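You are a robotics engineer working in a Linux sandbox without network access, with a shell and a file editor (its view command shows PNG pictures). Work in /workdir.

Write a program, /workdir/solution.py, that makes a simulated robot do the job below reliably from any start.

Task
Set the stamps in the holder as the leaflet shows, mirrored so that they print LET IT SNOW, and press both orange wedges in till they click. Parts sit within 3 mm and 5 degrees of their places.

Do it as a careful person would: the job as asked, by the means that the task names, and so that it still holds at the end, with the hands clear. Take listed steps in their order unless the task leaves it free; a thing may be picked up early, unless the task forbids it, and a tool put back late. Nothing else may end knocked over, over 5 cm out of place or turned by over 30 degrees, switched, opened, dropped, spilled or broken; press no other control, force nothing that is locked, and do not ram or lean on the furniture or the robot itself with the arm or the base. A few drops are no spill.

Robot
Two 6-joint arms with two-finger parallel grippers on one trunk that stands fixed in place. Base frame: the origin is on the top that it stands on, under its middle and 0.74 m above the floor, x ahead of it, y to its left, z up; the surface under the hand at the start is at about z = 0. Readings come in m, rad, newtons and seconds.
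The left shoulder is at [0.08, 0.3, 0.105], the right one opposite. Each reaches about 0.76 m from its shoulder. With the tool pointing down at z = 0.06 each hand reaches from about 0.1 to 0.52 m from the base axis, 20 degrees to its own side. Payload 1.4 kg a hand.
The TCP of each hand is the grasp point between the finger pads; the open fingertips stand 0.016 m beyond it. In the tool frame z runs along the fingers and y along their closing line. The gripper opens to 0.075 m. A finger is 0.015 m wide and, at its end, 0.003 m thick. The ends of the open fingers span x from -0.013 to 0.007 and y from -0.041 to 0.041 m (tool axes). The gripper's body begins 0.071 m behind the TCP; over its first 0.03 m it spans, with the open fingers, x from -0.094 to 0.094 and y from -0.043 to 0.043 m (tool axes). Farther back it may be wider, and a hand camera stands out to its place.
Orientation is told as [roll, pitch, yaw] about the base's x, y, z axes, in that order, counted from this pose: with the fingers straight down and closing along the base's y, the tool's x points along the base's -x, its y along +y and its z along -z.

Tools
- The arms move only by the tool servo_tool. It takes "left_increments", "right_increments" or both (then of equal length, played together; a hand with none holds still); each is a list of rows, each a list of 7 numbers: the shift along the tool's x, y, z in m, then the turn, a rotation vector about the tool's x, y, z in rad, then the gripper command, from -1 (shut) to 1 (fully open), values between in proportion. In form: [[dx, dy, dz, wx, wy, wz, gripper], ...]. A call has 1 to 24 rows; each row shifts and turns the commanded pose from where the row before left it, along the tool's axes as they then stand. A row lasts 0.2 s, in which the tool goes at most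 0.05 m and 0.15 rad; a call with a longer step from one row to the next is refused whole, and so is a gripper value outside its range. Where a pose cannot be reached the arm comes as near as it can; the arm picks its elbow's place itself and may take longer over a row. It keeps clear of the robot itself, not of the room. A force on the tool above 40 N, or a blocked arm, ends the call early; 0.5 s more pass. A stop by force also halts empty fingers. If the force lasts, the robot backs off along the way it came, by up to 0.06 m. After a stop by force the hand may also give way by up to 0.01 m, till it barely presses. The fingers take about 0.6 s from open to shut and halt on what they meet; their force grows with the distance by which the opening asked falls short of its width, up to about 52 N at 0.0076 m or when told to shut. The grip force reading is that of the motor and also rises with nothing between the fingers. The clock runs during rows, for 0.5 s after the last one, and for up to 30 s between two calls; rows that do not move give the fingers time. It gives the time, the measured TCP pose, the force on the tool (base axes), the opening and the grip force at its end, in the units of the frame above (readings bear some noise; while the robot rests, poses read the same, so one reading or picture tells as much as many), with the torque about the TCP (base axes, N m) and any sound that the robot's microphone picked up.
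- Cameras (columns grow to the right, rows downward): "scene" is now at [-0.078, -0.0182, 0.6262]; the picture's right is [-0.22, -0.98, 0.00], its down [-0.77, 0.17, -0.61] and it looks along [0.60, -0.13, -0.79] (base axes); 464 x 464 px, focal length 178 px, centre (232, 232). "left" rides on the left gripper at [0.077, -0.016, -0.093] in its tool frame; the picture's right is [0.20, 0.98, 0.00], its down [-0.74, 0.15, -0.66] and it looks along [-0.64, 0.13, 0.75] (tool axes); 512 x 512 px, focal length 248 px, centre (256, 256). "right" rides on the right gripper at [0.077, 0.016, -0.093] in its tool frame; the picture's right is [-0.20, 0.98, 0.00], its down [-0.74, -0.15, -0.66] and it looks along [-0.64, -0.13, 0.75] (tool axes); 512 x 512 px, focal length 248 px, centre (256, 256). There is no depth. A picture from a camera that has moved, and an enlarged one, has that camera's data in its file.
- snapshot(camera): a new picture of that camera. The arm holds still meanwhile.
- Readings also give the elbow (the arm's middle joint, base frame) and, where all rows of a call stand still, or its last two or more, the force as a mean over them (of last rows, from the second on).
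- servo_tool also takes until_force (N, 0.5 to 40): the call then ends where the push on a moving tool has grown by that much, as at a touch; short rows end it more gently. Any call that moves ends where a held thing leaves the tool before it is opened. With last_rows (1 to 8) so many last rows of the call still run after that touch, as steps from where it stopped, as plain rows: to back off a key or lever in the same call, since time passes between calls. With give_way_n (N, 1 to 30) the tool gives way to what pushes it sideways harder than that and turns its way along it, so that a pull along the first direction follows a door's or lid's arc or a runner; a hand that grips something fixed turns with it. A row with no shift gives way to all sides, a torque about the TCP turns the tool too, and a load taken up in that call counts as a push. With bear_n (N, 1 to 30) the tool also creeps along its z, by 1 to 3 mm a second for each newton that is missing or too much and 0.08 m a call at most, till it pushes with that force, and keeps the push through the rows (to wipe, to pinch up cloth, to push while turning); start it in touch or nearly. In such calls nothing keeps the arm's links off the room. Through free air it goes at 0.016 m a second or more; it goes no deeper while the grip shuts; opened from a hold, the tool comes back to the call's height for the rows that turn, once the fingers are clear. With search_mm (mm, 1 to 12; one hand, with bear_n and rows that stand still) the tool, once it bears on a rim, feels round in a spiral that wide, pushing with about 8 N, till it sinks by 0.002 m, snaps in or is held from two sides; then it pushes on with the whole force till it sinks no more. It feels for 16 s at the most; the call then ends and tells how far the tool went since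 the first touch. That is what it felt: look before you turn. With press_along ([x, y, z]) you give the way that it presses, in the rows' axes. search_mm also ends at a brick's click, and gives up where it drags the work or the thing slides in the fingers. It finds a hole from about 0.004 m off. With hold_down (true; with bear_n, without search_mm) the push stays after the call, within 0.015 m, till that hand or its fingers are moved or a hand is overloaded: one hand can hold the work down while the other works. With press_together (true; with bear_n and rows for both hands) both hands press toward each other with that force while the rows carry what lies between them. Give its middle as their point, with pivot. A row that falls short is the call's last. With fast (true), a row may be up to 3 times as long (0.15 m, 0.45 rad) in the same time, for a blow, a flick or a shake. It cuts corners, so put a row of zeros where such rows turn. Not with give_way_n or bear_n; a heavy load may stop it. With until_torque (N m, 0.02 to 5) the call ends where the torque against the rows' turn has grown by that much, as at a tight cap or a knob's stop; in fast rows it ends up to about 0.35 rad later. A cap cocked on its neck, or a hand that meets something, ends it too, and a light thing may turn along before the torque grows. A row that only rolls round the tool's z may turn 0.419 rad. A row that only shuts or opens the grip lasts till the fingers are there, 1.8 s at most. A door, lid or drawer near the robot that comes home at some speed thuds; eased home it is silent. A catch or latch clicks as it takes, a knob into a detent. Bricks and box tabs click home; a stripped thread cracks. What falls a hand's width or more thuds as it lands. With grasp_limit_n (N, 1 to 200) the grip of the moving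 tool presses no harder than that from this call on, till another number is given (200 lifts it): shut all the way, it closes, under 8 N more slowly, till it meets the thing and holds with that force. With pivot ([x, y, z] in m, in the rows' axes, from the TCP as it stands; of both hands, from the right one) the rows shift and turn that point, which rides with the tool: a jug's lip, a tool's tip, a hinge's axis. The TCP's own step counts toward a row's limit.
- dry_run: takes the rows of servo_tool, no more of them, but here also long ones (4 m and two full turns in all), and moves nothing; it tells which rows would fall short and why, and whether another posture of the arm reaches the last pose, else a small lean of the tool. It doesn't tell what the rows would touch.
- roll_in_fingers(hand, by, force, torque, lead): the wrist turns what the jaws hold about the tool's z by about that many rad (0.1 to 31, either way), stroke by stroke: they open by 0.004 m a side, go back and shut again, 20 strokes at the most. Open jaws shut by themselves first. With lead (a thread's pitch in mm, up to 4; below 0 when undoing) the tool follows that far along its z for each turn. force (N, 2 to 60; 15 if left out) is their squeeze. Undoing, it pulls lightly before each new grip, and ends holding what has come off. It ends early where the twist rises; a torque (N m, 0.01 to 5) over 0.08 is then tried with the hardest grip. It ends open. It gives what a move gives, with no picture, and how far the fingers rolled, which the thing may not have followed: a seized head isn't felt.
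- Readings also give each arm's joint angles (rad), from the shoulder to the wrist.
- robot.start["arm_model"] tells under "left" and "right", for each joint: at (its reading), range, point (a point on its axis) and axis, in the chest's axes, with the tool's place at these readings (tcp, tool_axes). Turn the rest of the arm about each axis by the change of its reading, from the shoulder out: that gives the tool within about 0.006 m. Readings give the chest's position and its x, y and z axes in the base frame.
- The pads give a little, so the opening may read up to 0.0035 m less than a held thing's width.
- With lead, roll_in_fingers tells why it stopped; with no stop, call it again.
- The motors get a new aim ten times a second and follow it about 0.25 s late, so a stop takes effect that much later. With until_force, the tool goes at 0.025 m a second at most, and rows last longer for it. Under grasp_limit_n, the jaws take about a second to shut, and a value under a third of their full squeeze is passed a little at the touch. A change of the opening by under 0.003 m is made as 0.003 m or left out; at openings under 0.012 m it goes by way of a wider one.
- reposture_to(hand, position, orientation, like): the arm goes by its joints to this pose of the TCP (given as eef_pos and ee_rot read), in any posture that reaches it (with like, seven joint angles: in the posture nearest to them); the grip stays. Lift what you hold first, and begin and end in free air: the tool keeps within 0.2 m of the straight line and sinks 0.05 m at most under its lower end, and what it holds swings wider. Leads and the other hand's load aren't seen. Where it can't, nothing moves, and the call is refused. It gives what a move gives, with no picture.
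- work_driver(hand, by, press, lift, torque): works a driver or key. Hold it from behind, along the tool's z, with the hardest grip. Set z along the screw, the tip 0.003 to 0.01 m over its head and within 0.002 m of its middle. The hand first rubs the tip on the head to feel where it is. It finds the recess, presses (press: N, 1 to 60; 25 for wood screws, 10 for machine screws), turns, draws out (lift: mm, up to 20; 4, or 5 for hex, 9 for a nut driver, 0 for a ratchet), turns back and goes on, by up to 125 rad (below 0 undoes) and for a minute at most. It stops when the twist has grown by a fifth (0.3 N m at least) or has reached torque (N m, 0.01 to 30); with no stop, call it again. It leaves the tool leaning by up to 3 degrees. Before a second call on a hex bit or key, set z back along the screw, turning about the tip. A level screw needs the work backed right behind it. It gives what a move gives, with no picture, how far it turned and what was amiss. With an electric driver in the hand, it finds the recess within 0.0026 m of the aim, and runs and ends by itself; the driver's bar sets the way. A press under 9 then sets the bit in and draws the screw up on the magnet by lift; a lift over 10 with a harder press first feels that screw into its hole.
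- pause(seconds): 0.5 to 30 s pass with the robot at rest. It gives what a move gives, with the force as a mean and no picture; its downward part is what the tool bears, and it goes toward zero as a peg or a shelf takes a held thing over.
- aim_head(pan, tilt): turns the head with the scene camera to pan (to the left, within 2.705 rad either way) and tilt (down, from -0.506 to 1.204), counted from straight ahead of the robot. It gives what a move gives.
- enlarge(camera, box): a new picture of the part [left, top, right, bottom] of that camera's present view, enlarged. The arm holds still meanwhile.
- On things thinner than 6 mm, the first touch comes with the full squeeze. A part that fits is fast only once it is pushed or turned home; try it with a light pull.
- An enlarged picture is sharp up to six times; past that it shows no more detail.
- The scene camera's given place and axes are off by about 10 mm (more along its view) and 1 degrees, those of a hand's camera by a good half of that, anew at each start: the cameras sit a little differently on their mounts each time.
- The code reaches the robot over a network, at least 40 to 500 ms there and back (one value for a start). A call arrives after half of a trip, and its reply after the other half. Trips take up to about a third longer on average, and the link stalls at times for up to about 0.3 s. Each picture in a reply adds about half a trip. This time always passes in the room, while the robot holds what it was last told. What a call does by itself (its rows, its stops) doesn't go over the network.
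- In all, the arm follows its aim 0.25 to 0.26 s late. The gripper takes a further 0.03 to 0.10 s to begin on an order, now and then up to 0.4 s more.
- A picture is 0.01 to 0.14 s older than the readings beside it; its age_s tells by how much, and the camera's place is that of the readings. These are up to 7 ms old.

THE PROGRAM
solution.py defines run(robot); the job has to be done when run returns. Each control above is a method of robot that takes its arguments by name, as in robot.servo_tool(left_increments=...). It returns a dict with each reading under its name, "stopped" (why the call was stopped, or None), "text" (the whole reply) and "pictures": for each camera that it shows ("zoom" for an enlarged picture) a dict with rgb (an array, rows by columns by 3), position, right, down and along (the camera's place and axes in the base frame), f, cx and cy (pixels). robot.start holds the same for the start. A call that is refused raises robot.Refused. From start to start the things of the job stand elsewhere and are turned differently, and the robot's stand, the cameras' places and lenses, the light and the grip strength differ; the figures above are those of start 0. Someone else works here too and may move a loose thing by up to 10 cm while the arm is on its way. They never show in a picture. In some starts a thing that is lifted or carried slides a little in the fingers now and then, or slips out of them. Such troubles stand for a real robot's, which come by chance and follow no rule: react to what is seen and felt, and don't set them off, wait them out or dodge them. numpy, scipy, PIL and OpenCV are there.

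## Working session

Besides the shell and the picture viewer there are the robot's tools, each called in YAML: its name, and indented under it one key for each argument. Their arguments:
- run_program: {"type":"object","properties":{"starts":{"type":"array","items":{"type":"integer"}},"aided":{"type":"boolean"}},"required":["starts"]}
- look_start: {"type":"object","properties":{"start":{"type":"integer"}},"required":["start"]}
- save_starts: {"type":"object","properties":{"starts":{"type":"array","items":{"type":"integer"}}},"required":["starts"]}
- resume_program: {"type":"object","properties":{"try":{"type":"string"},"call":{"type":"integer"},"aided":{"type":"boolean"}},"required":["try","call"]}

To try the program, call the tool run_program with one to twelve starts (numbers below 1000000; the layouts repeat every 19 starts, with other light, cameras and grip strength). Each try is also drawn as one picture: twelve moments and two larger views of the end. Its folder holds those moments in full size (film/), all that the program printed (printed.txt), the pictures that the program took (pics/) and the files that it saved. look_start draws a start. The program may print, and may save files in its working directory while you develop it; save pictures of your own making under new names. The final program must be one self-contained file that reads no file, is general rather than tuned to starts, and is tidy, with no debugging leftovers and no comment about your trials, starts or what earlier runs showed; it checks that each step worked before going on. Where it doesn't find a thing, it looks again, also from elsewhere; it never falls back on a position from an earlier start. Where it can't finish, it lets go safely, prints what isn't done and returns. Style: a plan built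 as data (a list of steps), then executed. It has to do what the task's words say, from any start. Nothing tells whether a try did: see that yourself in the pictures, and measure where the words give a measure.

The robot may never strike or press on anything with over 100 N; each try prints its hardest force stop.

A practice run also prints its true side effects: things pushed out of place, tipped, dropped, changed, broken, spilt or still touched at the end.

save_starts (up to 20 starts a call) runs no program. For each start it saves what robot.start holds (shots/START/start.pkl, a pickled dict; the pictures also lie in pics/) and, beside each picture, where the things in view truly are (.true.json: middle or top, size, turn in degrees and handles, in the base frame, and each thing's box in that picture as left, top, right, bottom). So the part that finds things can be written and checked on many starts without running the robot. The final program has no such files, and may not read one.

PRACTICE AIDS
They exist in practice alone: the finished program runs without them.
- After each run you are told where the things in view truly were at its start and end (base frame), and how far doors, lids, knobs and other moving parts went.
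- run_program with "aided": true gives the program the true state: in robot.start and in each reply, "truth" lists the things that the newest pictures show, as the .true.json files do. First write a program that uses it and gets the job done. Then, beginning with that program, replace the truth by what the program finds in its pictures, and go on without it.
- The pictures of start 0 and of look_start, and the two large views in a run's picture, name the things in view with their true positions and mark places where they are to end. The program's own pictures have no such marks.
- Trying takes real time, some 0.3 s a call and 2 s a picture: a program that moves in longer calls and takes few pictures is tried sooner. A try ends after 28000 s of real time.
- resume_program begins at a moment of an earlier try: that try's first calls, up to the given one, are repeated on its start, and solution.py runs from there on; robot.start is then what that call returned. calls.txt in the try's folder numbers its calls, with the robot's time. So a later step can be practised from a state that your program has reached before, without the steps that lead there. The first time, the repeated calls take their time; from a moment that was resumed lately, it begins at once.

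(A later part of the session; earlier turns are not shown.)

```bash
cd /workdir; cat src/d_work.py
```

```text
# ---------------------------------------------------------------------------- moving and looking

class Mishap(Exception):
    """A move did not go as planned; the step may be tried again."""


class Stop(Mishap):
    """The robot ended a move early."""


class Body:
    """The robot's arms and cameras, in true poses."""

    FULLY_OPEN = 75 * MM

    def __init__(self, robot):
        self.robot, start = robot, robot.start
        self.arms = [Arm(side, start) for side in ("right", "left")]
        self.table = Table(self.arms)
        self.joints = {arm: arm.inverse(reported_tool(start, arm.side)) for arm in self.arms}
        self.aim = dict(self.joints)
        self.opening = {arm: self.FULLY_OPEN for arm in self.arms}
        self.lenses, self.gains = dict(start["pictures"]), {}
        self.scene_error = np.eye(4)
        self.readings, self.clicks = start, 0
        self.held, self.grasp, self.active = None, None, None

    def tool(self, arm):
        return arm.tool(self.joints[arm])

    def width(self, arm):
        return self.readings[arm.side + "_gripper_width"]

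    def lose(self, part):
        """Forget a part, but not to look where it was."""
        self.table.parts.remove(part)
        self.table.leads.append(np.r_[at(part.pose)[:2], self.table.support(at(part.pose)) + STAMP_SIDE / 2])

    def play(self, arm, rows, **options):
        grip = 2 * self.opening[arm] / self.FULLY_OPEN - 1
        for first in range(0, len(rows), 24):
            increments = [[*map(float, row), grip] for row in rows[first:first + 24]]
            try:
                reply = self.robot.servo_tool(**{arm.side + "_increments": increments}, **options)
            except self.robot.Refused as refusal:
                self.aim[arm] = self.joints[arm]
                raise Mishap(f"a move was refused: {refusal}") from None
            self.readings = reply
            self.joints[arm] = arm.inverse(reported_tool(reply, arm.side))
            self.clicks += bool(re.search("heard:.*(snap|click)", reply["text"]))
            dbg("  play", arm.side, len(increments), "t", reply["t"], at(self.tool(arm)) * 1e3, "F", reply[arm.side + "_wrist_force"], "w", self.width(arm), reply["stopped"] or "", [l for l in reply["text"].split("\n") if l[:5] not in ("left_", "right", "chest", "head ", "left ") and l[:2] != "t:" or "reach" in l] or "")
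            dropped = self.held and self.width(arm) < 8 * MM
            if dropped or reply["stopped"] or "out of reach" in reply["text"]:
                self.aim[arm] = self.joints[arm]
                if dropped:
                    self.held.put(self.tool(arm) @ np.linalg.inv(self.grasp))
                    self.lose(self.held)
                    self.held = None
                    raise Mishap("the part slipped out")
                raise Stop(reply["stopped"]) if reply["stopped"] else Mishap("a pose was out of reach")

    def follow(self, arm, waypoints, pace=0.04, **options):
        """Drive through joint waypoints in as few rows as the pace allows; a repeated one is a halt."""
        rows, here = [], self.aim[arm]
        for leg in np.split(waypoints, np.flatnonzero((np.diff(waypoints, axis=0) == 0).all(1)) + 1):
            leg = np.vstack([here, leg])
            distance, angle = apart(arm.forward(leg[:-1]), arm.forward(leg[1:]))
            effort = np.maximum.reduce([distance / pace, angle / 0.13, abs(np.diff(leg, axis=0)).max(1) / 0.2])
            run = np.r_[0, np.cumsum(effort + 1e-9)]
            where = np.linspace(0, run[-1], int(run[-1]) + 2)
            poses = arm.forward(vectors(*(np.interp(where, run, joint) for joint in leg.T)))
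            rows += [*step_between(poses[:-1], poses[1:]), np.zeros(6)]
            here = leg[-1]
        self.aim[arm] = here
        self.play(arm, rows, **options)

    def settle(self, arm, share=0.25):
        """In free air, let part of what the arm trails its command count toward the next move."""
        self.aim[arm] = self.aim[arm] + share * (self.joints[arm] - self.aim[arm])

    def straight(self, arm, start, end):
        """Joint waypoints along a straight line, ending with a halt."""
        joints = arm.joints_for(start @ twist(np.r_[np.linspace(0, 1, 7)[1:], 1][:, None] * step_between(start, end)))
        if (arm.slack(joints) < -0.03).any():
            raise Mishap("a pose is out of reach")
        return joints

    def move(self, arm, *tools, pace=0.012, **options):
        """Go straight from pose to pose."""
        poses = [arm.tool(self.aim[arm]), *tools]
        self.follow(arm, np.vstack([self.straight(arm, a, b) for a, b in zip(poses, tools)])[:-1], pace, **options)
        dbg("  off", step_between(tools[-1], self.tool(arm)) / np.repeat([MM, DEG], 3))

    def feel(self, arm, tool, force, pace=2 * MM):
        """Go slowly toward a pose; true if something was met on the way."""
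        try:
            self.move(arm, tool, pace=pace, until_force=force)
        except Stop:
            return True
        return False

    def travel(self, arm, joints, margin=12 * MM):
        """Go over everything on the table to these joint readings, once the other arm is at home."""
        if self.active not in (None, arm):
            self.go_home(self.active)
        self.active = arm
        points = np.vstack(arm.shape(max(self.opening[arm], OPENING)))
        if self.held:
            points = np.vstack([points, carry(np.linalg.inv(self.grasp), self.held.solid.envelope)])
        skyline = self.table.terrain(arm, self.held).widened(margin + 2 * MM, SKYLINE)
        self.follow(arm, path_over(skyline, arm, points, self.aim[arm], joints, margin))
        self.settle(arm)
        if apart(arm.forward(self.joints[arm]), arm.forward(joints))[0] > 20 * MM:
            raise Mishap("the arm fell short")

    def go_home(self, arm):
        self.active = None
        self.travel(arm, arm.home, 30 * MM)
        self.active = None

    def set_fingers(self, arm, opening):
        self.opening[arm] = opening
        self.play(arm, np.zeros((1, 6)))

    def look(self, arm=None, around=None):
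        """A picture from a hand's camera or else the scene's, enlarged round some points if they are given."""
        camera = arm.side if arm else "scene"
        if around is None:
            picture = self.lenses[camera] = self.robot.snapshot(camera=camera)["pictures"][camera]
        else:
            lens = self.lenses[camera]
            size = len(lens["rgb"])
            place = self.tool(arm) @ arm.eye() if arm else reported_camera(lens) @ self.scene_error
            local = carry(np.linalg.inv(place), around)
            pixels = size / 2 + lens["f"] * local[:, :2] / np.maximum(local[:, 2:], 0.02)
            side = int(np.clip(np.ptp(pixels, axis=0).max(), size / 6, size - 2))
            left, top = (int(v) for v in np.clip((pixels.min(0) + pixels.max(0) - side) / 2, 0, size - side))
            picture = self.robot.enlarge(camera=camera, box=[left, top, left + side, top + side])["pictures"]["zoom"]
        if self.gains.get(camera) is None:
            self.gains[camera] = white_balance([picture])
        gains = self.gains[camera]
        return View(picture, self.tool(arm) @ arm.eye() if arm else reported_camera(picture) @ self.scene_error,
                    np.ones(3, np.float32) if gains is None else gains)


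class Finder(Body):
    """Finds the holder and the parts, and calibrates the arms."""

    def clear_the_view(self):
        for arm in self.arms:
            self.go_home(arm)

    def holder_from_above(self):
        """The holder's pose and the close picture that shows it; the head looks round for it if need be."""
        for pan in (None, 0.0, -0.5, 0.5):
            if pan is not None:
                self.robot.aim_head(pan=pan, tilt=0.95)
            rough = self.look().find_holder()
            if rough is not None:
                view = self.look(around=carry(rough, 1.4 * rectangle(*HOLDER_HALF)))
                holder = view.find_holder()
                if holder is not None:
                    arrows = carry(holder @ HALF_TURNS, grid([38.5, 40.5], [-2, 0, 2], [0]) * MM)
                    return holder @ HALF_TURNS[view.sample(view.red_ink, arrows).sum(1).argmax()], view
        raise Trouble("the holder is not in sight")

    def find_holder(self):
        holder, view = self.holder_from_above()
        self.calibration = Calibration(self.arms, moved_to(holder, view.point_at(view.pixels(at(holder)), HOLDER_TOP)))
        self.table.holder = self.calibration.holder()
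        self.align_scene(holder, view)

    def align_scene(self, holder, view):
        """Correct the scene camera's pose so that it sees the holder where it is, and map the table."""
        self.scene_error = self.scene_error @ np.linalg.inv(view.place) @ self.table.holder @ np.linalg.inv(holder) @ view.place
        dbg("scene error", step_between(np.eye(4), self.scene_error) / np.repeat([MM, DEG], 3))
        self.table.lay_out(self.look())

    def calibrate(self, side):
        """Look at the holder from postures that differ as much as can be."""
        arm = next(arm for arm in self.arms if arm.side == side)
        holder = self.table.holder
        joints, cameras = lookouts(self.table, arm, at(holder), [0.22, 0.29, 0.36], 40 * MM, np.array([-20, 0, 20]) * DEG)
        corners = carry(np.linalg.inv(cameras), carry(holder, rectangle(*HOLDER_HALF)))
        slopes = corners[..., :2] / corners[..., 2:]
        framed = (abs(slopes) < 0.88).all((1, 2)) & (slopes[..., Y] < 0.12).all(1)
        steep = unit(at(cameras) - at(holder))[:, Z] > 0.55
        joints = joints[framed & steep]
        if not len(joints):
            raise Trouble(f"the {side} camera cannot get the holder in view")
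        novelty = 9 - norm(joints - np.median(joints, 0))
        good = 0
        for _ in range(10):
            chosen = joints[novelty.argmax()]
            novelty = np.minimum(novelty, norm((joints - chosen) * [1, 1, 1, 1, 1, 0.5]))
            try:
                self.travel(arm, chosen, 35 * MM)
            except Mishap:
                continue
            good += self.sight_holder(arm, self.look(arm, carry(self.table.holder, rectangle(*np.add(HOLDER_HALF, 0.035)))))
            if good == 6:
                break
        if good < 3:
            raise Trouble(f"the {side} arm could not be calibrated")
        dbg("errors", arm.errors / np.r_[[DEG] * 10, [MM] * 3, [DEG] * 3], at(self.table.holder) * 1e3)
        self.opening[arm] = OPENING
        self.go_home(arm)

    def sight_holder(self, arm, view):
        """Take a view of the whole holder into the calibration."""
        holder = view.find_holder()
        if holder is None:
            return False
        holder = np.linalg.inv(view.place) @ nearest(holder @ HALF_TURNS, self.table.holder)
        keep("sight", arm.side, self.joints[arm], holder)
        taken = self.calibration.saw_holder(arm, self.joints[arm], holder)
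        if not taken and apart(view.place @ holder, self.table.holder)[0] > 12 * MM:
            self.calibration.loosen_holder(0.1, 0.5)
            taken = self.calibration.saw_holder(arm, self.joints[arm], holder)
        self.move_holder(self.calibration.holder())
        return taken

    def sense_holder(self, arm):
        """The holder's pose as the hand camera sees it from close by; it is sought anew if it has been moved."""
        holder, share = self.look(arm).fit_holder(self.table.holder)
        keep("sense", arm.side, arm.errors, self.joints[arm], holder)
        dbg("  holder", share, step_between(self.table.holder, holder) / np.repeat([MM, DEG], 3))
        if share < 0.3:
            self.recover()
            looks = []
            for _ in range(4):
                view = self.visit(at(self.table.holder), [0.29, 0.36], looks, radius=None, arms=[arm])
                if view is not None and self.sight_holder(arm, view):
                    break
            raise Mishap("the holder is not where it was")
        return holder

    def move_holder(self, holder):
        for part in self.table.parts:
            if part.seat is not None:
                part.put(holder @ np.linalg.inv(self.table.holder) @ part.pose)
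        self.table.holder = holder

    def survey(self):
        """Find and read all the parts."""
        self.align_scene(*self.holder_from_above())
        self.search(lambda: len(self.table.parts) >= sum(len(row) + 1 for row in ROWS))
        dbg("parts", [(part.name, (at(part.pose) * 1e3).round().tolist(), round(float(part.pose[Z, Z]), 2)) for part in self.table.parts])

    def search(self, done):
        """Look from above, then with the hands all over the table, till what is wanted has been found."""
        self.glance()
        self.follow_leads()
        if done():
            return
        if self.active:
            self.go_home(self.active)
            self.glance()
            self.follow_leads()
        low, high = self.table.region()
        spots = grid(np.arange(0.1, high[X], 0.18), np.arange(low[Y] + 0.1, high[Y], 0.18), [0.02])
        hidden_first = np.argsort(np.min([norm(spots[:, :2] - arm.base - [0.08, 0.08 * arm.outward]) for arm in self.arms], 0)
                                  + 0.5 * (spots[:, Y] > 0))
        for spot in spots[hidden_first]:
            if done():
                return
            view = self.visit(spot, [0.28, 0.36], [], radius=None)
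            if view:
                self.notice(view)
                self.follow_leads()

    def glance(self):
        """Note from above whatever looks like a part and is not known."""
        low, high = self.table.region()
        middle = (low[Y] + high[Y]) / 2
        for ys in ((low[Y] + 0.05, middle + 0.03), (middle - 0.03, high[Y] - 0.05)):
            self.notice(self.look(around=grid([0.05, high[X]], ys, [0.02])))

    def unexplained(self, view, parts):
        """The patches in a view that look like parts on the table, other than these."""
        low, high = self.table.region()
        pixels = grid(np.arange(view.size[1]), np.arange(view.size[0]))[:, ::-1] + 0.5
        points = view.point_at(pixels, 0.034)[:, :2]
        mask = view.parts & ((points > low) & (points < high)).all(1).reshape(view.parts.shape)
        mask &= 1 - view.cover(carry(self.table.holder @ shift(41 * MM, 0, 0), rectangle(7 * MM, 10 * MM)))
        for part in parts:
            if view.within(view.pixels(at(part.pose)), -100):
                mask &= 1 - view.cover(carry(part.pose, part.solid.envelope * 1.25))
        return mask

    def notice(self, view):
        table = self.table
        mask = self.unexplained(view, table.parts)
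        for point in view.blobs(cv2.morphologyEx(mask, cv2.MORPH_OPEN, disc(2))):
            known = [*table.leads, *table.dead_ends]
            if point[X] < table.board[:, X].max() + 8 * MM and all(norm(point - other) > 18 * MM for other in known):
                table.leads.append(point)
        dbg("leads", len(table.leads))

    def follow_leads(self):
        table = self.table
        while table.leads:
            lead = min(table.leads, key=lambda point: point[Y])
            looks, count = [], len(table.parts)
            for _ in range(3):
                view = self.visit(lead, [0.17, 0.22, 0.3], looks)
                if view is None:
                    break
                self.examine(view)
                if any(norm(at(part.pose) - lead) < 25 * MM for part in table.parts) or view.sample(view.parts, lead + 0.5 * STAMP_SOLID.corners).mean() < 0.1:
                    break
            if len(table.parts) <= count:
                table.dead_ends.append(lead)
            table.leads = [other for other in table.leads if other is not lead]

    def visit(self, point, distances, looks, faces=None, radius=65 * MM, arms=None):
        """Take a picture of a point with a hand, from a new direction or one that shows certain faces."""
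        options = []
        for arm in arms or self.arms:
            joints, cameras = lookouts(self.table, arm, point, distances, 18 * MM)
            away = unit(at(cameras) - point)
            costs = (3 * abs(away[:, Z] - 0.82) + 4 * norm(at(cameras) - point) + 0.5 * (arm is not self.active)
                     + 0.15 * abs(joints - self.joints[arm]).max(1, initial=0))
            for look in looks:
                costs += 4 * np.maximum(away @ look - 0.6, 0)
            if faces is not None:
                costs -= 3 * np.clip(away @ faces.T, 0, 0.7).sum(1)
            options += [(cost, arm, q, look) for cost, q, look in zip(costs, joints, away)]
        if not options:
            return None
        _, arm, joints, look = min(options, key=lambda option: option[0])
        looks.append(look)
        if not self.held:
            self.opening[arm] = OPENING
        try:
            self.travel(arm, joints)
        except Mishap:
            self.recover()
            return None
        return self.look(arm, cloud(point, radius) if radius else None)

    def examine(self, view):
        """Bring the list of loose parts up to date with a close picture; returns the parts that it shows."""
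        table = self.table
        mask = self.unexplained(view, [part for part in table.parts if part.seat is not None])
        rest, seen = mask.copy(), []
        for _ in range(6):
            _, thickness, _, pixel = cv2.minMaxLoc(cv2.distanceTransform(np.pad(rest, 1), cv2.DIST_L2, 3)[1:-1, 1:-1])
            point = view.point_at(np.array(pixel, float), 20 * MM)
            if thickness < 6 * MM * view.scale(point):
                break
            solid, pose, score = view.find_part(rest, point, table.support, table.loose())
            rest &= 1 - cv2.circle(0 * rest, pixel, int(thickness), 1, -1)
            dbg(" part?", "wedge" if solid is WEDGE_SOLID else "stamp", score, None if pose is None else at(pose) * 1e3)
            if score < 0.75 or not view.within(view.pixels(carry(pose, solid.corners)), 3).all():
                continue
            rest &= 1 - view.cover(carry(pose, solid.envelope * 1.1))
            mask &= 1 - view.cover(carry(pose, solid.envelope * 1.1))
            near = [part for part in table.loose() if part.solid is solid and norm(at(part.pose) - at(pose)) < 16 * MM]
            part = near[0] if near else Part(solid, pose)
            dbg("  moved", step_between(part.body, nearest(pose @ CUBE_TURNS, part.body)) / np.repeat([MM, DEG], 3) if near else "new")
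            part.saw(view, pose)
            dbg("  is", part.name, np.sort(part.match.ravel())[:-4:-1], "up", part.pose[Z, :3], "yaw", np.arctan2(part.pose[Y, X], part.pose[X, X]) / DEG - 90)
            table.parts += [] if near else [part]
            seen.append(part)
        for part in table.loose():
            points = carry(part.pose, 0.5 * part.solid.corners)
            if (part not in seen and view.within(view.pixels(points), 3).all()
                    and view.sample(mask | view.dark, points).mean() < 0.3):
                dbg("  gone", part.name)
                table.parts.remove(part)
        table.leads = [lead for lead in table.leads if all(norm(at(part.pose) - lead) > 12 * MM for part in seen)]
        return seen

    def recover(self):
        """Rise clear of whatever the hand has met."""
        arm = self.active
        if arm and self.tool(arm)[Z, 3] < 0.08:
            try:
                if not self.held and self.width(arm) > self.opening[arm] + 8 * MM:
                    self.set_fingers(arm, OPENING)
                self.move(arm, hovering(self.tool(arm), 30 * MM))
            except Mishap:
                self.follow(arm, self.joints[arm][None] - [0, 0.12, 0, 0, 0, 0])
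```

```bash
cd /workdir; cat src/e_task.py
```

```text
# ---------------------------------------------------------------------------- the job

def seat_of(row, place):
    """The pose, in the holder's frame, of the part at a place in a row, counted from the right."""
    y = -SLOT_HALF[Y] + (place + 0.5) * STAMP_SIDE
    if place < len(ROWS[row]):
        return shift(SLOT_X[row], y, STAMP_SIDE / 2 - SLOT_DEPTH)
    return shift(SLOT_X[row], (y - STAMP_SIDE / 2 + SLOT_HALF[Y]) / 2, WEDGE_SOLID.top - SLOT_DEPTH)


class Worker(Finder):
    """Carries the parts to their seats."""

    GAP, POISE = 5 * MM, SLOT_DEPTH + 3 * MM
    TOLERANCE = np.array([0.8 * MM, 2 * MM, 3 * MM, 3 * DEG, 1.5 * DEG, 1 * DEG])

    def set_part(self, name, row, place):
        seat, part = seat_of(row, place), None
        self.clicks = 0
        for _ in range(20):
            try:
                if not self.held:
                    part = self.choose(name, part)
                    self.pick_up(Route(self.table, part, seat))
                if self.deliver(name, seat):
                    return
            except Mishap as mishap:
                dbg("MISHAP", mishap)
                self.recover()
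        raise Trouble(f"{name} could not be set")

    def choose(self, name, last):
        """The part to take next: the one in work, else one with the right face, else one that is unread."""
        def candidates(wanted):
            return [part for part in self.table.loose() if part.name == wanted]

        self.follow_leads()
        if last in candidates(name):
            return last
        for _ in range(3):
            for part in candidates(None):
                while not candidates(name) and part in candidates(None) and len(part.looks) < 2:
                    faces = (part.body @ FACES)[part.sight < 0.4, :3, Z]
                    view = self.visit(at(part.pose), [0.17, 0.22, 0.3], part.looks, faces)
                    if view is None:
                        break
                    self.examine(view)
            found = candidates(name) or (name != WEDGE and candidates(None))
            if found:
                return min(found, key=lambda part: norm(at(part.pose) - at(self.table.holder)))
            self.table.dead_ends = []
            self.search(lambda: candidates(name) or (name != WEDGE and candidates(None)))
        raise Trouble(f"{name} was not found")

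    def pick_up(self, route):
        part = route.part
        cost, arm, tool = route.first_grip()
        dbg("PICK", part.name, arm.side, cost, at(tool) * 1e3, "tilt", np.arcsin(tool[Z, X]) / DEG)
        if not np.isfinite(cost):
            raise Trouble(f"{part.name or 'a stamp'} cannot be gripped where it lies")
        try:
            self.opening[arm] = OPENING
            self.travel(arm, arm.joints_for(hovering(tool)))
            self.grip(arm, part, self.aim_grip(arm, part, tool))
        except Mishap:
            self.table.bans.append((arm, tool))
            raise
        self.route, part.looks = route, []
        self.move(arm, hovering(self.tool(arm)))
        self.check_grasp(arm, 2 * MM)

    def aim_grip(self, arm, part, tool):
        """Look at the part from just above it and fit the tool's pose to what is seen."""
        expected, name = part.pose, part.name
        if part not in self.examine(self.look(arm, cloud(at(expected), 55 * MM))):
            if part in self.table.parts:
                self.lose(part)
            raise Mishap("the part is not where it was")
        tool = part.pose @ np.linalg.inv(expected) @ tool
        reach = Reach(self.table, arm, part)
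        tool = shift(0, 0, np.clip(4 * MM - reach.terrain.clearance(tool, reach.tips), 0, 3 * MM)) @ tool
        if part.name != name or apart(part.pose, expected)[1] > 12 * DEG or np.isinf(reach.cost(tool)):
            raise Mishap("the part needs another grip")
        return tool

    def lower(self, arm, tool):
        if self.feel(arm, tool, 10, 4 * MM) and apart(self.tool(arm), tool)[0] > 5 * MM:
            raise Mishap("the fingers met something")

    def grip(self, arm, part, tool):
        self.move(arm, hovering(tool, 26 * MM))
        self.settle(arm)
        self.lower(arm, tool)
        self.set_fingers(arm, 0)
        grasp = np.linalg.inv(part.pose) @ tool
        if not -4.5 * MM < self.width(arm) - np.ptp(part.solid.envelope @ grasp[:3, Y]) < 2 * MM:
            self.set_fingers(arm, OPENING)
            raise Mishap("the grip missed")
        x, _, z, _, pitch, _ = step_between(tool, self.tool(arm))
        self.held, self.grasp = part, grasp @ shift(x, 0, z) @ turn(Y, pitch)

    def check_grasp(self, arm, sideways=0.3 * MM):
        """Measure how the part lies between the fingers, in case it has slid."""
        part, tool = self.held, self.tool(arm)
        expected = tool @ np.linalg.inv(self.grasp)
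        view = self.look(arm, cloud(at(expected), 33 * MM))
        keep("grasp", part.name, arm.errors, self.grasp, view.place, tool)
        best = (expected, 0.55)
        for sunk, pitch in grid([0, 4 * MM, 8 * MM], [0, -12 * DEG, 12 * DEG]):
            start = moved_to(tool @ turn(Y, pitch) @ np.linalg.inv(self.grasp), at(expected) - [0, 0, sunk])
            pose, shares = view.fit(part.solid, start, [2.5 * MM, sideways, 2.5 * MM, 0.3 * DEG, 4 * DEG, 0.3 * DEG],
                                    np.array([3, 2, 1.5, 1, 1]) * MM, tool)
            score = shares[0] + 0.5 * shares[1]
            if score > best[1] + 0.1:
                best = (pose, score)
            if best[1] > 0.9:
                break
        dbg("  grasp", best[1], step_between(tool, moved_to(tool, at(best[0])))[:3] / MM, at(np.linalg.inv(self.grasp)) / MM, step_between(moved_to(tool, 0), moved_to(best[0] @ self.grasp, 0))[3:] / DEG)
        self.grasp = np.linalg.inv(best[0]) @ tool
        part.put(best[0])

    def deliver(self, name, seat):
        """Take the held part to its seat if this grip allows, else to a free spot; true once it is seated."""
        arm = self.active
        goal = self.route.goal(arm, self.grasp) if self.held.name == name else None
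        if goal is None:
            self.put_down(arm)
            return False
        try:
            self.insert(arm, np.linalg.inv(self.table.holder) @ goal)
        except Mishap:
            self.route.misses += 1
            if self.route.misses > 1:
                self.table.bans.append((arm, goal @ self.grasp))
            raise
        return True

    def put_down(self, arm):
        cost, spot, tool = self.route.stopover(arm, self.grasp)
        dbg("PUT", cost, spot, None if tool is None else np.arcsin(tool[Z, X]) / DEG)
        if spot is None:
            raise Trouble("there is no free spot to put a part down")

        def landing(height):
            pose = tool @ np.linalg.inv(self.grasp)
            return moved_to(pose, spot + [0, 0, self.held.solid.rest_height(pose) + height]) @ self.grasp

        try:
            self.travel(arm, arm.joints_for(landing(HOVER)))
            self.check_grasp(arm)
            if self.feel(arm, landing(9 * MM), 9, 4 * MM):
                self.table.leads.append(spot + [0, 0, STAMP_SIDE / 2])
                raise Mishap("the spot is taken")
        except Mishap:
            self.route.forgo(spot)
            raise
        self.feel(arm, landing(-5 * MM), 6, 1.5 * MM)
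        dbg("  landed", step_between(landing(0), self.tool(arm)) / np.repeat([MM, DEG], 3))
        self.let_go(arm)

    def let_go(self, arm):
        self.held.put(level(self.tool(arm) @ np.linalg.inv(self.grasp)))
        self.held = None
        self.set_fingers(arm, OPENING)
        self.move(arm, hovering(self.tool(arm), 32 * MM))

    def insert(self, arm, seat):
        """Lower the held part into the slot, slide it up to its neighbour and let go."""
        part = self.held
        gap, push = (1 * MM, 0) if part.name == WEDGE else (self.GAP, -3 * MM)

        def tool_at(x, y, z):
            return holder @ shift(x, y, z) @ seat @ self.grasp

        def miss(x, y, z):
            return step_between(holder @ shift(at(seat) + [x, y, z]),
                                self.tool(arm) @ np.linalg.inv(self.grasp) @ moved_to(seat, 0).T)

        holder = self.table.holder
        self.travel(arm, arm.joints_for(tool_at(0, gap, 38 * MM)))
        holder = self.sense_holder(arm)
        self.check_grasp(arm)
        self.move(arm, tool_at(0, gap, 32 * MM))
        if self.feel(arm, tool_at(0, gap, self.POISE + 1 * MM), 12, 4 * MM):
            raise Mishap("something is in the way over the slot")
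        for sideways in np.array([0, 0, 1.5, -1.5, 3, -3]) * MM:
            for _ in range(4):
                self.settle(arm, 0.4)
                holder = self.sense_holder(arm)
                dbg("  aim", miss(sideways, gap, self.POISE) / np.repeat([MM, DEG], 3))
                if (abs(miss(sideways, gap, self.POISE)) < self.TOLERANCE).all():
                    break
                self.move(arm, tool_at(sideways, gap, self.POISE), pace=4 * MM)
            met = self.feel(arm, tool_at(sideways, gap, 3 * MM), 15, 1.5 * MM)
            dbg("  IN", met, miss(0, gap, 0) / np.repeat([MM, DEG], 3))
            if miss(0, gap, 0)[Z] < 7 * MM:
                break
            self.move(arm, tool_at(sideways, gap, self.POISE + 2 * MM), pace=4 * MM)
            self.check_grasp(arm)
        else:
            raise Mishap("the part does not enter the slot")
        tips = carry(seat @ self.grasp, arm.shape(STAMP_SIDE)[0])
        self.move(arm, tool_at(0, push, max(2.5 * MM, 2.5 * MM - tips[:, Z].min())), pace=2 * MM)
        self.feel(arm, tool_at(0, push, -4 * MM), 7, 1.5 * MM)
        dbg("  floor", miss(0, 0, 0) / np.repeat([MM, DEG], 3))
        self.let_go(arm)
        holder = self.sense_holder(arm)
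        view = self.look(arm, cloud(at(holder @ seat), 40 * MM))
        keep("seated", part.name, holder, seat, view.place)
        if not view.shows_seated(part.name, holder @ seat):
            raise Mishap("the part does not sit right")
        part.put(self.table.holder @ seat)
        part.seat = seat

    def press_wedge(self, row):
        """Press a row's wedge straight down till it clicks: under the flat fingertips, or else held by its top."""
        seat = seat_of(row, len(ROWS[row]))
        wedge = min(self.table.parts, key=lambda part: norm(at(part.pose) - at(self.table.holder @ seat)))
        on_top = seat @ shift(0, 0, WEDGE_SOLID.top) @ HALF_TURNS @ DOWN @ shift(2 * MM, 0, -16 * MM)
        astride = seat @ shift(0, 0, 4 * MM) @ turn(Z, 90 * DEG) @ turn(Y, np.arange(-15, 16, 5) * DEG) @ GRIP
        for grips, opening in [(on_top, 6 * MM), (astride, OPENING)] * 3:
            tools = shift(0, 0, 4 * MM) @ self.table.holder @ grips
            costs = np.array([Reach(self.table, arm, wedge, opening).cost(tools) + 0.5 * (arm is not self.active)
                              for arm in self.arms])
            which, best = np.unravel_index(costs.argmin(), costs.shape)
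            dbg("PRESS", self.arms[which].side, opening, costs, self.clicks)
            if np.isinf(costs.min()):
                continue
            try:
                self.press(self.arms[which], grips[best], opening)
            except Mishap as mishap:
                dbg("MISHAP", mishap)
                self.recover()
            if self.clicks:
                return
            self.table.bans.append((self.arms[which], tools[best]))
        raise Trouble("the wedge does not click")

    def press(self, arm, grip, opening):
        self.opening[arm] = opening
        self.travel(arm, arm.joints_for(shift(0, 0, 30 * MM) @ self.table.holder @ grip))
        for height in (22 * MM, 11 * MM):
            tool = self.sense_holder(arm) @ grip
            self.move(arm, shift(0, 0, height) @ tool, pace=4 * MM)
            self.settle(arm)
        self.lower(arm, tool)
        if opening == OPENING:
            self.set_fingers(arm, 0)
        for depth in np.arange(5, 31, 2.5) * MM:
            self.move(arm, shift(0, 0, -depth) @ tool, pace=1.5 * MM)
            dbg("  depth", depth * 1e3, self.readings[arm.side + "_wrist_force"], self.clicks)
            if self.clicks or self.readings[arm.side + "_wrist_force"][Z] > 31:
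                break
        self.move(arm, tool, pace=4 * MM)
        self.set_fingers(arm, opening)
        self.move(arm, hovering(tool, 30 * MM))

    def check_rows(self):
        """Look at the finished holder and make sure that every part sits in its place."""
        looks, wrong = [], None
        for _ in range(3):
            view = self.visit(at(self.table.holder), [0.22, 0.26, 0.3], looks, radius=115 * MM)
            if view is not None:
                holder, _ = view.fit_holder(self.table.holder)
                wrong = [part for part in (self.table.parts if wrong is None else wrong)
                         if part.seat is not None and not view.shows_seated(part.name, holder @ part.seat)]
                if not wrong:
                    return
        raise Trouble("not seen in place: " + ", ".join(part.name for part in wrong or self.table.parts))

    def withdraw(self):
        """Put down what is held and take the hands away."""
        for _ in range(4):
            try:
                if self.held:
                    self.put_down(self.active)
                if self.active:
                    self.go_home(self.active)
                return
            except (Mishap, Trouble):
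                self.recover()
        raise Trouble("the hands could not be withdrawn")


def make_plan():
    """The job as a list of steps: what each achieves, the Worker's method and its arguments."""
    plan = [("clear the view", Worker.clear_the_view, ()),
            ("find the holder", Worker.find_holder, ()),
            ("calibrate the right arm", Worker.calibrate, ("right",)),
            ("calibrate the left arm", Worker.calibrate, ("left",)),
            ("find the parts", Worker.survey, ())]
    for row, names in enumerate(ROWS):
        for place, name in enumerate([*names, WEDGE]):
            plan.append((f"set {name} in row {row + 1}", Worker.set_part, (name, row, place)))
        plan.append((f"press the wedge of row {row + 1} home", Worker.press_wedge, (row,)))
    return plan + [("check both rows", Worker.check_rows, ()), ("withdraw the hands", Worker.withdraw, ())]


def run(robot):
    worker, plan = Worker(robot), make_plan()
    for done, (_, action, arguments) in enumerate(plan):
        dbg("=====", plan[done][0])
        try:
            action(worker, *arguments)
        except (Trouble, Mishap) as trouble:
            print(f"Stopped: {trouble}. Not done: " + "; ".join(step[0] for step in plan[done:]))
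            with contextlib.suppress(Trouble, Mishap):
                worker.withdraw()
            return
    print("Done: both rows are set and both wedges have clicked.")
```

```bash
cd /workdir; cat src/b_vision.py; cat devhead.py
```

```text
# ---------------------------------------------------------------------------- shapes of the kit

class Solid:
    """A convex part, given by rectangular sections (half x, half y, z) in mm."""

    SPACING = 1.5 * MM

    def __init__(self, sections, rests, relief=0.0):
        self.corners = np.vstack([rectangle(*section) for section in sections]) * MM
        self.rests, self.top = rests, self.corners[:, Z].max()
        hull = ConvexHull(self.corners)
        samples = []
        for i, others in enumerate(hull.neighbors):
            for j in others[others > i]:
                normals = hull.equations[[i, j], :3]
                if normals[0] @ normals[1] < 0.999:
                    a, b = self.corners[np.intersect1d(hull.simplices[i], hull.simplices[j])]
                    for point in polyline([a, b], self.SPACING)[1:-1]:
                        samples.append([point, unit(b - a), *normals])
        self.points, self.along, *self.normals = np.moveaxis(np.array(samples), 1, 0)
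        top = self.corners[-4:] * [0.9, 0.9, 1] + [0, 0, relief]
        self.envelope = np.vstack([self.corners, top])

    def edges(self, view, pose):
        """The outline, and the creases within it, as the view shows them."""
        sight = carry(np.linalg.inv(pose), at(view.place)[None]) - self.points
        first, second = ((normal * unit(sight)).sum(1) for normal in self.normals)
        outward = np.where((first > second)[:, None], self.normals[1], self.normals[0])
        bare = view.sample(view.fingers, carry(pose, self.points + 0.6 * MM * outward)) < 0.5
        outline, crease = bare & (first * second < 0), bare & (np.minimum(first, second) > 0.15)
        return [(self.points[outline], self.along[outline], outward[outline], view.warmth, False),
                (self.points[crease], self.along[crease], outward[crease], view.light, True)]

    def rest_height(self, pose):
        """How high the middle stands over the lowest corner."""
        return -(pose[..., Z, :3] @ self.envelope.T).min(-1)


class Rim:
    """The outer edge of the holder's top."""

    SPACING = 3 * MM

    def __init__(self):
        corners = rectangle(*HOLDER_HALF)
        sides = [(polyline([a, b], self.SPACING)[1:-1], unit(b - a))
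                 for a, b in zip(corners, np.roll(corners, -1, 0))]
        self.points = np.vstack([points for points, _ in sides])
        self.along = np.vstack([0 * points + along for points, along in sides])

    def edges(self, view, pose):
        open_to_view = view.sample(view.hidden, carry(pose, self.points)) < 0.1
        along = self.along[open_to_view]
        return [(self.points[open_to_view], along, np.cross(along, [0, 0, 1]), view.metal, False)]


def spun(poses, count, span=2 * np.pi):
    return (turn(Z, np.arange(count) * span / count)[:, None] @ np.array(poses)).reshape(-1, 4, 4)


STAMP_SOLID = Solid(
    [(10.5, 10.5, -12), (12, 12, -10.5), (12, 12, 10.9), (10.9, 10.9, 12)],
    np.vstack([spun(FACES[:1], 9, np.pi / 2),
               spun([turn(X, 22 * DEG), turn(X, 25 * DEG) @ turn(Z, 45 * DEG), turn(X, 42 * DEG)], 24)]),
    RELIEF)
WEDGE_SOLID = Solid(
    [(10.65, 5.25, -11.7), (12, 9.15, -3.7), (12, 9.15, 10.6), (10.9, 8.05, 11.7)],
    np.vstack([spun(FACES[[1, 3]], 30), spun(FACES[[0, 5]], 15, np.pi)]))
RIM = Rim()

# The raised faces as seen from above, in mm to the right and toward the back: half width and pen strokes.
ROUND = vectors(np.cos(np.arange(25) * np.pi / 12), np.sin(np.arange(25) * np.pi / 12))
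GLYPHS = {
    "L": (6.5, [[(4.7, 9), (4.7, -7.3), (-7, -7.3)]]),
    "E": (6.7, [[(-7, 7.3), (4.9, 7.3), (4.9, -7.3), (-7, -7.3)], [(4.9, 0.2), (-4.5, 0.2)]]),
    "T": (7.7, [[(-8, 7.3), (8, 7.3)], [(0, 7.3), (0, -9)]]),
    "I": (2.0, [[(0, 9), (0, -9)]]),
    "N": (7.4, [[(-5.8, 9), (-5.8, -9), (5.8, 9), (5.8, -9)]]),
    "W": (10.4, [[(-8.8, 9), (-4.6, -9), (0, 9), (4.6, -9), (8.8, 9)]]),
    "O": (9.0, [ROUND * (6.7, 7.5)]),
    "S": (8.0, [[(-4.9, 5.6), (-4.1, 6.8), (-2.2, 7.6), (0.2, 7.7), (3, 7.2), (4.8, 5.6), (5, 3.6), (3.6, 1.7),
                 (0.2, 0.5), (-3.4, -0.5), (-5.4, -2.3), (-5.6, -4.4), (-4.2, -6.6), (-1.4, -7.5),
                 (1.8, -7.4), (4.5, -6.3), (5.4, -4.9)]]),
    "*": (11.0, [[tip, -tip] for tip in 8.4 * ROUND[0:12:4]] + [4.4 * ROUND]),
}
NAMES = list(GLYPHS)
REVERSIBLE = ("I", "N", "O", "*", WEDGE)
GLYPH_CELL = 0.5 * MM


def glyph_picture(half_width, strokes):
    """A glyph over the stamp's x (rows) and y (columns)."""
    cells = (np.arange(44) - 21.5) * GLYPH_CELL / MM
    back, left = grid(cells, cells).T
    pen = (1.83, 1.48)
    line = np.vstack([polyline(stroke, 0.2) for stroke in strokes])
    distance = cKDTree(line / pen).query(vectors(-left, back) / pen)[0]
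    inside = np.minimum.reduce([(1 - distance) * 1.65, half_width - abs(left), 8.9 - abs(back)])
    return np.clip(0.5 + inside / 0.7, 0, 1).reshape(44, 44).astype(np.float32)


GLYPH_PICTURES = {name: glyph_picture(*glyph) for name, glyph in GLYPHS.items()}


# ---------------------------------------------------------------------------- pictures

def white_balance(pictures):
    """Gains that give the board its known green."""
    pixels = np.vstack([cv2.blur(picture["rgb"], (3, 3)).reshape(-1, 3) for picture in pictures]) + 1.0
    red, green, blue = np.log(pixels).T
    board = (green - red > 0.3) & (green - blue > 0.1) & (red - blue > -0.7) & (pixels[:, 1] > 35)
    if board.sum() < 300:
        return None
    return np.float32([np.exp(np.median((green - red)[board]) - 0.54), 1,
                       np.exp(np.median((green - blue)[board]) - 0.15)])


class View:
    """A picture, its camera's pose and what its colours tell."""

    def __init__(self, picture, place, gains):
        self.place, self.focal = place, picture["f"]
        self.centre = np.array([picture["cx"], picture["cy"]], float)
        self.size = np.array(picture["rgb"].shape[1::-1])
        rgb = cv2.GaussianBlur(picture["rgb"] * gains, (0, 0), 0.7)
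        red, green, blue = cv2.split(np.log(rgb + 8))
        self.light = np.log(rgb.mean(2) + 8)
        self.green = (green - red > 0.2) & (green - blue > 0.05) & (red - blue > -0.6)
        self.teal = (red - blue < -0.5) & (green - blue < 0.08)
        self.dark = (rgb.max(2) < 50) & (green - red < 0.15)
        self.warm = (red - blue > 0.11) & (rgb[..., 0] - rgb[..., 2] > 9) & (green - red < 0.12)
        self.orange = (green - blue > 0.26) & (red - green > 0.27)
        self.wood = self.warm & (red - green < 0.22)
        self.red_ink = np.clip((red - green - 0.25) / 0.3, 0, 1) * (green - blue < 0.3)
        self.teal_ink = np.clip((blue - red - 0.05) / 0.4, 0, 1)
        self.parts = self.fill_parts()
        inner = cv2.erode(self.parts, disc(2)) > 0
        self.warmth = np.where(inner, 1, np.clip(red - blue, -0.25, 0.22) / 0.22).astype(np.float32)
        self.metal = np.sqrt(rgb[..., 0] / 25)
        self.fingers, self.hidden = (np.float32(cv2.dilate(cv2.morphologyEx(mask, cv2.MORPH_OPEN, disc(2)), disc(2)))
                                     for mask in (np.uint8(self.dark), self.dark | self.parts))

    def fill_parts(self):
        """Wood, red and orange, together with the labels and snowflakes that they enclose."""
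        warm = np.uint8(self.warm)
        near = cv2.morphologyEx(warm, cv2.MORPH_CLOSE, disc(2))
        flakes = np.uint8(self.teal) & cv2.morphologyEx(warm, cv2.MORPH_CLOSE, disc(2 + self.focal / 80))
        outlines = cv2.findContours(near | flakes, cv2.RETR_EXTERNAL, cv2.CHAIN_APPROX_SIMPLE)[0]
        filled = cv2.drawContours(0 * warm, outlines, -1, 1, cv2.FILLED)
        return cv2.morphologyEx(filled & np.uint8(~self.green | (near | flakes > 0)), cv2.MORPH_OPEN, disc(1))

    def pixels(self, points):
        local = (points - at(self.place)) @ self.place[:3, :3]
        return self.centre + self.focal * local[..., :2] / np.maximum(local[..., 2:], 1e-4)

    def scale(self, point):
        """Pixels per metre at a point."""
        return self.focal / np.maximum((point - at(self.place)) @ self.place[:3, Z], 0.02)

    def point_at(self, pixels, height):
        """Where the rays through these pixels reach a height."""
        ray = vectors(*np.moveaxis((pixels - self.centre) / self.focal, -1, 0), 1) @ self.place[:3, :3].T
        return at(self.place) + ray * ((height - self.place[Z, 3]) / np.minimum(ray[..., Z:], -1e-3))

    def within(self, pixels, margin=0):
        return ((pixels > margin) & (pixels < self.size - margin)).all(-1)

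    @staticmethod
    def read(image, pixels):
        if not pixels.size:
            return np.zeros(pixels.shape[:-1], np.float32)
        where = np.float32(np.clip(pixels, -9, 9999) - 0.5).reshape(len(pixels), -1, 2)
        return cv2.remap(np.float32(image), where, None, cv2.INTER_LINEAR).reshape(pixels.shape[:-1])

    def sample(self, image, points):
        return self.read(image, self.pixels(points))

    def flatten(self, image, frame, shape, cell):
        """The image as it lies on a frame's plane, with x down the rows and y along them."""
        xs, ys = ((np.arange(n) - (n - 1) / 2) * cell for n in shape)
        return self.sample(image, carry(frame, grid(xs, ys, [0])).reshape(*shape, 3))

    def cover(self, points):
        """A mask of the outline round some points."""
        outline = cv2.convexHull(np.int32(np.clip(self.pixels(points), -9999, 9999)))
        return cv2.fillConvexPoly(np.zeros(self.size[::-1], np.uint8), outline, 1)

    def trace(self, pose, points, along, outward, image, either_way, reach):
        """Find edges near a shape's points: the pixel, the normal there and whether each is distinct."""
        here = self.pixels(carry(pose, points))
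        tangent = unit(self.pixels(carry(pose, points + 1e-4 * along)) - here)
        normal = tangent[:, ::-1] * [1, -1]
        normal *= np.sign(((self.pixels(carry(pose, points + 1e-4 * outward)) - here) * normal).sum(1))[:, None]
        blur = max(0.7, reach / 8)
        steps = np.arange(-reach - 3 * blur, reach + 3 * blur, blur / 2)
        across = here[:, None] + steps[:, None] * normal[:, None]
        profile = sum(self.read(image, across + k * tangent[:, None]) for k in (-1, 0, 1)) / 3
        fall = -5 * gaussian_filter1d(profile, 2, axis=1, order=1)
        fall = 2 * abs(fall) if either_way else fall
        peak = (fall >= np.roll(fall, 1, 1)) & (fall > np.roll(fall, -1, 1)) & (abs(steps) < reach)
        best = (np.minimum(fall, 1) * peak * (1 - 0.4 * abs(steps) / reach)).argmax(1).clip(1, len(steps) - 2)
        rows = np.arange(len(best))
        before, top, after = (fall[rows, best + k] for k in (-1, 0, 1))
        offset = steps[best] + blur / 4 * np.clip((before - after) / np.minimum(before - 2 * top + after, -1e-6), -1, 1)
        found = here + offset[:, None] * normal
        return found, normal, peak[rows, best] & (top > 0.15) & self.within(found, 4)

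    def fit(self, shape, start, spread, reaches, axes=None):
        """Draw a shape onto the edges in the picture.

        spread: how far it may shift along and turn about the axes.  reaches: how far each round
        looks for the edges.  Returns the pose and, for each kind of edge, the share that fits.
        """
        frame = moved_to(np.eye(4) if axes is None else axes, at(start))
        own, scale, change = np.linalg.inv(frame) @ start, self.scale(at(start)), np.eye(4)
        prior = np.diag(np.asarray(spread, float) ** -2)
        for reach in reaches:
            pose = frame @ change @ own
            groups = shape.edges(self, pose)
            traced = [(group[0], *self.trace(pose, *group, max(reach * scale, 1.8))) for group in groups]
            points, found, normal, good = (np.concatenate(column) for column in zip(*traced))
            kinds = np.repeat(np.arange(len(groups)), [len(group[0]) for group in groups])
            weight = good * np.where(kinds == 0, 1, 0.5 * (reach < 1.2 * MM)) * shape.SPACING / STAMP_SIDE
            facing = unit(np.c_[normal, -((found - self.centre) * normal).sum(1) / self.focal])
            facing = facing @ self.place[:3, :3].T @ frame[:3, :3]
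            eye = carry(np.linalg.inv(frame), at(self.place)[None])
            tolerance = max(reach / 3, 0.35 / scale)
            for _ in range(4):
                now = carry(change @ own, points)
                miss = ((eye - now) * facing).sum(1)
                slope = np.c_[facing, np.cross(now, facing)]
                pull = slope.T * weight / (1 + (miss / tolerance) ** 2) ** 2 / (tolerance / 2) ** 2
                change = twist(np.linalg.solve(pull @ slope + prior,
                                               pull @ miss - prior @ step_between(np.eye(4), change))) @ change
        fits = good * np.exp(-0.5 * (miss / tolerance) ** 2)
        return frame @ change @ own, [fits[kinds == k].sum() / max((kinds == k).sum(), 20) for k in range(len(groups))]

    def find_holder(self):
        """The holder's pose wherever it stands on the board, with either long side at the back."""
        cell, shape = 4 * MM, (190, 380)
        frame = shift(0.3, 0, HOLDER_TOP)
        grey = np.where(self.green, -1, np.where(self.hidden > 0, 0, 1))
        plan = self.flatten(grey, frame, shape, cell)
        cells = grid(*[(np.arange(67) - 33) * cell] * 2, [0])
        best = (0, None)
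        for yaw in turn(Z, np.arange(-90, 90, 4) * DEG):
            beyond = (abs(carry(yaw.T, cells)[:, :2]) - HOLDER_HALF).max(1).reshape(67, 67)
            inside, around = beyond < 0, (beyond > 0) & (beyond < 18 * MM)
            score = cv2.filter2D(plan, -1, inside / inside.sum() - around / around.sum())
            if score.max() > best[0]:
                where = (np.unravel_index(score.argmax(), shape) - (np.array(shape) - 1) / 2) * cell
                best = (score.max(), frame @ shift(*where, 0) @ yaw)
        dbg("find_holder", best[0])
        if best[0] < 0.9:
            return None
        pose, (share,) = self.fit(RIM, best[1], np.repeat([20 * MM, 4 * DEG], 3),
                                  np.array([12, 8, 5, 3, 1.5, 0.8, 0.8]) * MM)
        dbg("rim share", share)
        return pose if share > 0.6 else None

    def fit_holder(self, guess):
        """The holder's pose if it is near the guess, and the share of its rim that fits."""
        pose, (share,) = self.fit(RIM, guess, np.repeat([3 * MM, 0.4 * DEG], 3), np.array([6, 3, 1.5, 0.8, 0.8]) * MM)
        return pose, share

    def blobs(self, mask):
        """Where patches of the mask lie that are about as large as a part, or a few."""
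        _, _, stats, middles = cv2.connectedComponentsWithStats(mask)
        points = self.point_at(middles[1:] + 0.5, 20 * MM)
        share = stats[1:, cv2.CC_STAT_AREA] / (self.scale(points) * STAMP_SIDE) ** 2
        return points[(share > 0.35) & (share < 10)]

    def outline_matches(self, mask, solid, point, rests):
        """For each way of resting, where near the point the solid's outline fits the mask best, and how well."""
        cell, span, half = 1.25 * MM, 36, 22
        sight = unit(point - at(self.place))
        first = unit(np.cross(sight, self.place[:3, Y]))
        frame = shift(point)
        frame[:3, :3] = np.array([first, np.cross(sight, first), sight]).T
        plan = self.flatten(mask, frame, (2 * span + 1,) * 2, cell)
        distance = norm(point - at(self.place))
        corners = carry(rests, solid.corners) @ frame[:3, :3]
        corners = corners[..., 1::-1] * distance / (distance + corners[..., 2:]) / cell + half
        scores, places = [], []
        for outline in corners:
            inside = np.zeros((2 * half + 1,) * 2, np.uint8)
            cv2.fillConvexPoly(inside, cv2.convexHull(np.int32(outline * 16)), 1, shift=4)
            around = cv2.dilate(inside, disc(2)) - inside
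            inside = cv2.erode(inside, None)
            weights = np.float32(inside / inside.sum() * 2 - around / around.sum())
            _, score, _, (column, row) = cv2.minMaxLoc(cv2.matchTemplate(plan, weights, cv2.TM_CCORR))
            scores.append(score)
            places.append([row + half - span, column + half - span, 0])
        return np.array(scores), carry(frame, np.array(places) * cell)

    def find_part(self, mask, point, ground, hints):
        """The part that explains the mask near a point best: its solid, pose and how well it fits."""
        patch = self.cover(point + STAMP_SOLID.corners * 1.3) & mask
        orange = (patch & self.orange).sum() > (patch & self.wood).sum()
        solid = WEDGE_SOLID if orange else STAMP_SOLID
        own = mask & (cv2.dilate(np.uint8(self.orange), disc(2)) if orange else
                      1 - cv2.morphologyEx(np.uint8(self.orange), cv2.MORPH_OPEN, disc(3)))
        known = [moved_to(part.pose, 0) for part in hints
                 if part.solid is solid and norm(at(part.pose) - point) < 15 * MM]
        rests = np.array(known + list(solid.rests))
        scores, places = self.outline_matches(own, solid, point, rests)
        flat = abs(rests[:, Z, :3]).max(1) > 0.999
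        ranked = np.argsort(-scores - 0.04 * flat)
        best = (solid, None, 0)
        for i in dict.fromkeys([*range(len(known)), *ranked[:12 if orange else 4], ranked[flat[ranked]][0]]):
            height = ground(places[i]) + solid.rest_height(rests[i])
            start = moved_to(rests[i], self.point_at(self.pixels(places[i]), height))
            pose, shares = self.fit(solid, start, np.repeat([8 * MM, 15 * DEG], 3), np.array([4, 2.5, 1.5, 1, 1]) * MM)
            upright = apart(pose, level(pose))[1] < 7 * DEG
            if upright:
                pose, shares = self.fit(solid, level(pose), [4 * MM] * 3 + [1 * DEG, 1 * DEG, 9 * DEG], [MM, MM])
                pose = level(pose)
            score = shares[0] + 0.3 * shares[1] - 0.1 * (not upright) + 0.05 * (i < len(known))
            if score > best[2]:
                best = (solid, pose, score)
        return best

    def read_face(self, face, shape=(52, 52)):
        """How like each glyph, at each quarter turn, the relief on a face is."""
        red, teal = (np.minimum.reduce([self.flatten(ink, face @ shift(0, 0, height), shape, GLYPH_CELL)
                                        for height in (0.2 * RELIEF, 0.6 * RELIEF, RELIEF)])
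                     for ink in (self.red_ink, self.teal_ink))
        return np.array([[likeness(np.rot90(teal if name == "*" else red, -quarters), name).max()
                          for name in NAMES] for quarters in range(4)])

    def shows_seated(self, name, pose):
        """Whether the part with this name is seen at this pose, give or take some millimetres along the row."""
        if name != WEDGE:
            match = self.read_face(pose @ shift(0, 0, STAMP_SOLID.top), (52, 58))
            dbg("  seated", name, match[:, NAMES.index(name)], match.max())
            return match[0, NAMES.index(name)] > max(0.72, match.max() - 0.025)
        crown = self.cover(carry(pose, rectangle(8 * MM, 5 * MM, WEDGE_SOLID.top))) > 0
        around = self.cover(carry(pose, 1.7 * WEDGE_SOLID.corners)) > self.cover(carry(pose, 1.25 * WEDGE_SOLID.corners))
        dbg("  seated wedge", (self.orange & crown).sum() / crown.sum(), (self.orange & around).sum() / crown.sum())
        return (self.orange & crown).sum() > 0.8 * crown.sum() > 4 * (self.orange & around).sum()


def ways_round(name):
    """The turns about the upright axis that leave a part looking the same."""
    return HALF_TURNS[:1 + (name in REVERSIBLE)]


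def likeness(ink, name):
    """For each place of a glyph within the ink, their overlap from 0 to 1."""
    ink, glyph = np.ascontiguousarray(ink, np.float32), GLYPH_PICTURES[name]
    total = cv2.matchTemplate(ink ** 2, np.ones_like(glyph), cv2.TM_CCORR)
    return 2 * cv2.matchTemplate(ink, glyph, cv2.TM_CCORR) / (total + (glyph ** 2).sum())


class Part:
    """A stamp or wedge: where it lies, and what has been read on each face of its body."""

    def __init__(self, solid, pose):
        self.solid, self.body, self.spin = solid, pose, np.eye(4)
        self.name = WEDGE if solid is WEDGE_SOLID else None
        self.match, self.sight = np.zeros((6, 4, len(NAMES))), np.zeros(6)
        self.looks, self.seat = [], None

    @property
    def pose(self):
        return self.body @ self.spin

    def put(self, pose):
        self.body = pose @ self.spin.T

    def saw(self, view, pose):
        if self.solid is WEDGE_SOLID:
            self.body = nearest(pose @ HALF_TURNS, self.body)
            return
        body = nearest(pose @ CUBE_TURNS, self.body)
        distance, angle = apart(body, self.body)
        if distance > 12 * MM or angle > 25 * DEG:
            self.sight[:] = self.match[:] = 0
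        self.body = body
        faces = body @ FACES @ shift(0, 0, STAMP_SIDE / 2)
        facing = (unit(at(view.place) - at(faces)) * faces[:, :3, Z]).sum(1)
        for i in np.flatnonzero(facing > np.maximum(0.7 * self.sight, 0.3)):
            self.match[i], self.sight[i] = view.read_face(faces[i]), facing[i]
        face, quarters, glyph = np.unravel_index(self.match.argmax(), self.match.shape)
        if self.match.max() > 0.72:
            self.name = NAMES[glyph]
            self.spin = nearest(CUBE_TURNS[4 * face + quarters] @ ways_round(self.name), self.spin)
        else:
            hidden = np.argmax(self.match.max((1, 2)) - self.sight + 0.1 * faces[:, Z, Z])
            self.name, self.spin = None, FACES[hidden]


import pickle as _pk, time as _tm
_notes = open("notes.txt", "w") if __name__ != "prog" else None
_calls = []
def dbg(*a):
    def f(v):
        if isinstance(v, (float, np.floating)): return "%.3f" % v
        if isinstance(v, np.ndarray): return np.array2string(v, precision=2, suppress_small=True, max_line_width=200)
        return str(v)
    print("[%d]" % len(_calls), *map(f, a), file=_notes, flush=True)
_kept = []
def keep(*a): _kept.append((len(_calls),) + a)
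class _Logged:
    def __init__(s, r): s.r, s.start, s.Refused = r, r.start, r.Refused
    def __getattr__(s, name):
        def call(**k):
            try: out = getattr(s.r, name)(**k)
            except s.Refused as e:
                _calls.append((name, k, {"refused": str(e)})); dbg("REFUSED", e); raise
            _calls.append((name, k, out if "pictures" not in out else {**out, "pictures": {c: {**p, "rgb": cv2.imencode(".png", p["rgb"])[1]} for c, p in out["pictures"].items()}}))
            return out
        return call
_run = run
def run(robot):
    t = _tm.process_time()
    try: _run(_Logged(robot))
    finally:
        dbg("cpu", _tm.process_time() - t)
        _pk.dump((robot.start, _calls), open("log.pkl", "wb"))
        _pk.dump(_kept, open("kept.pkl", "wb"))
```

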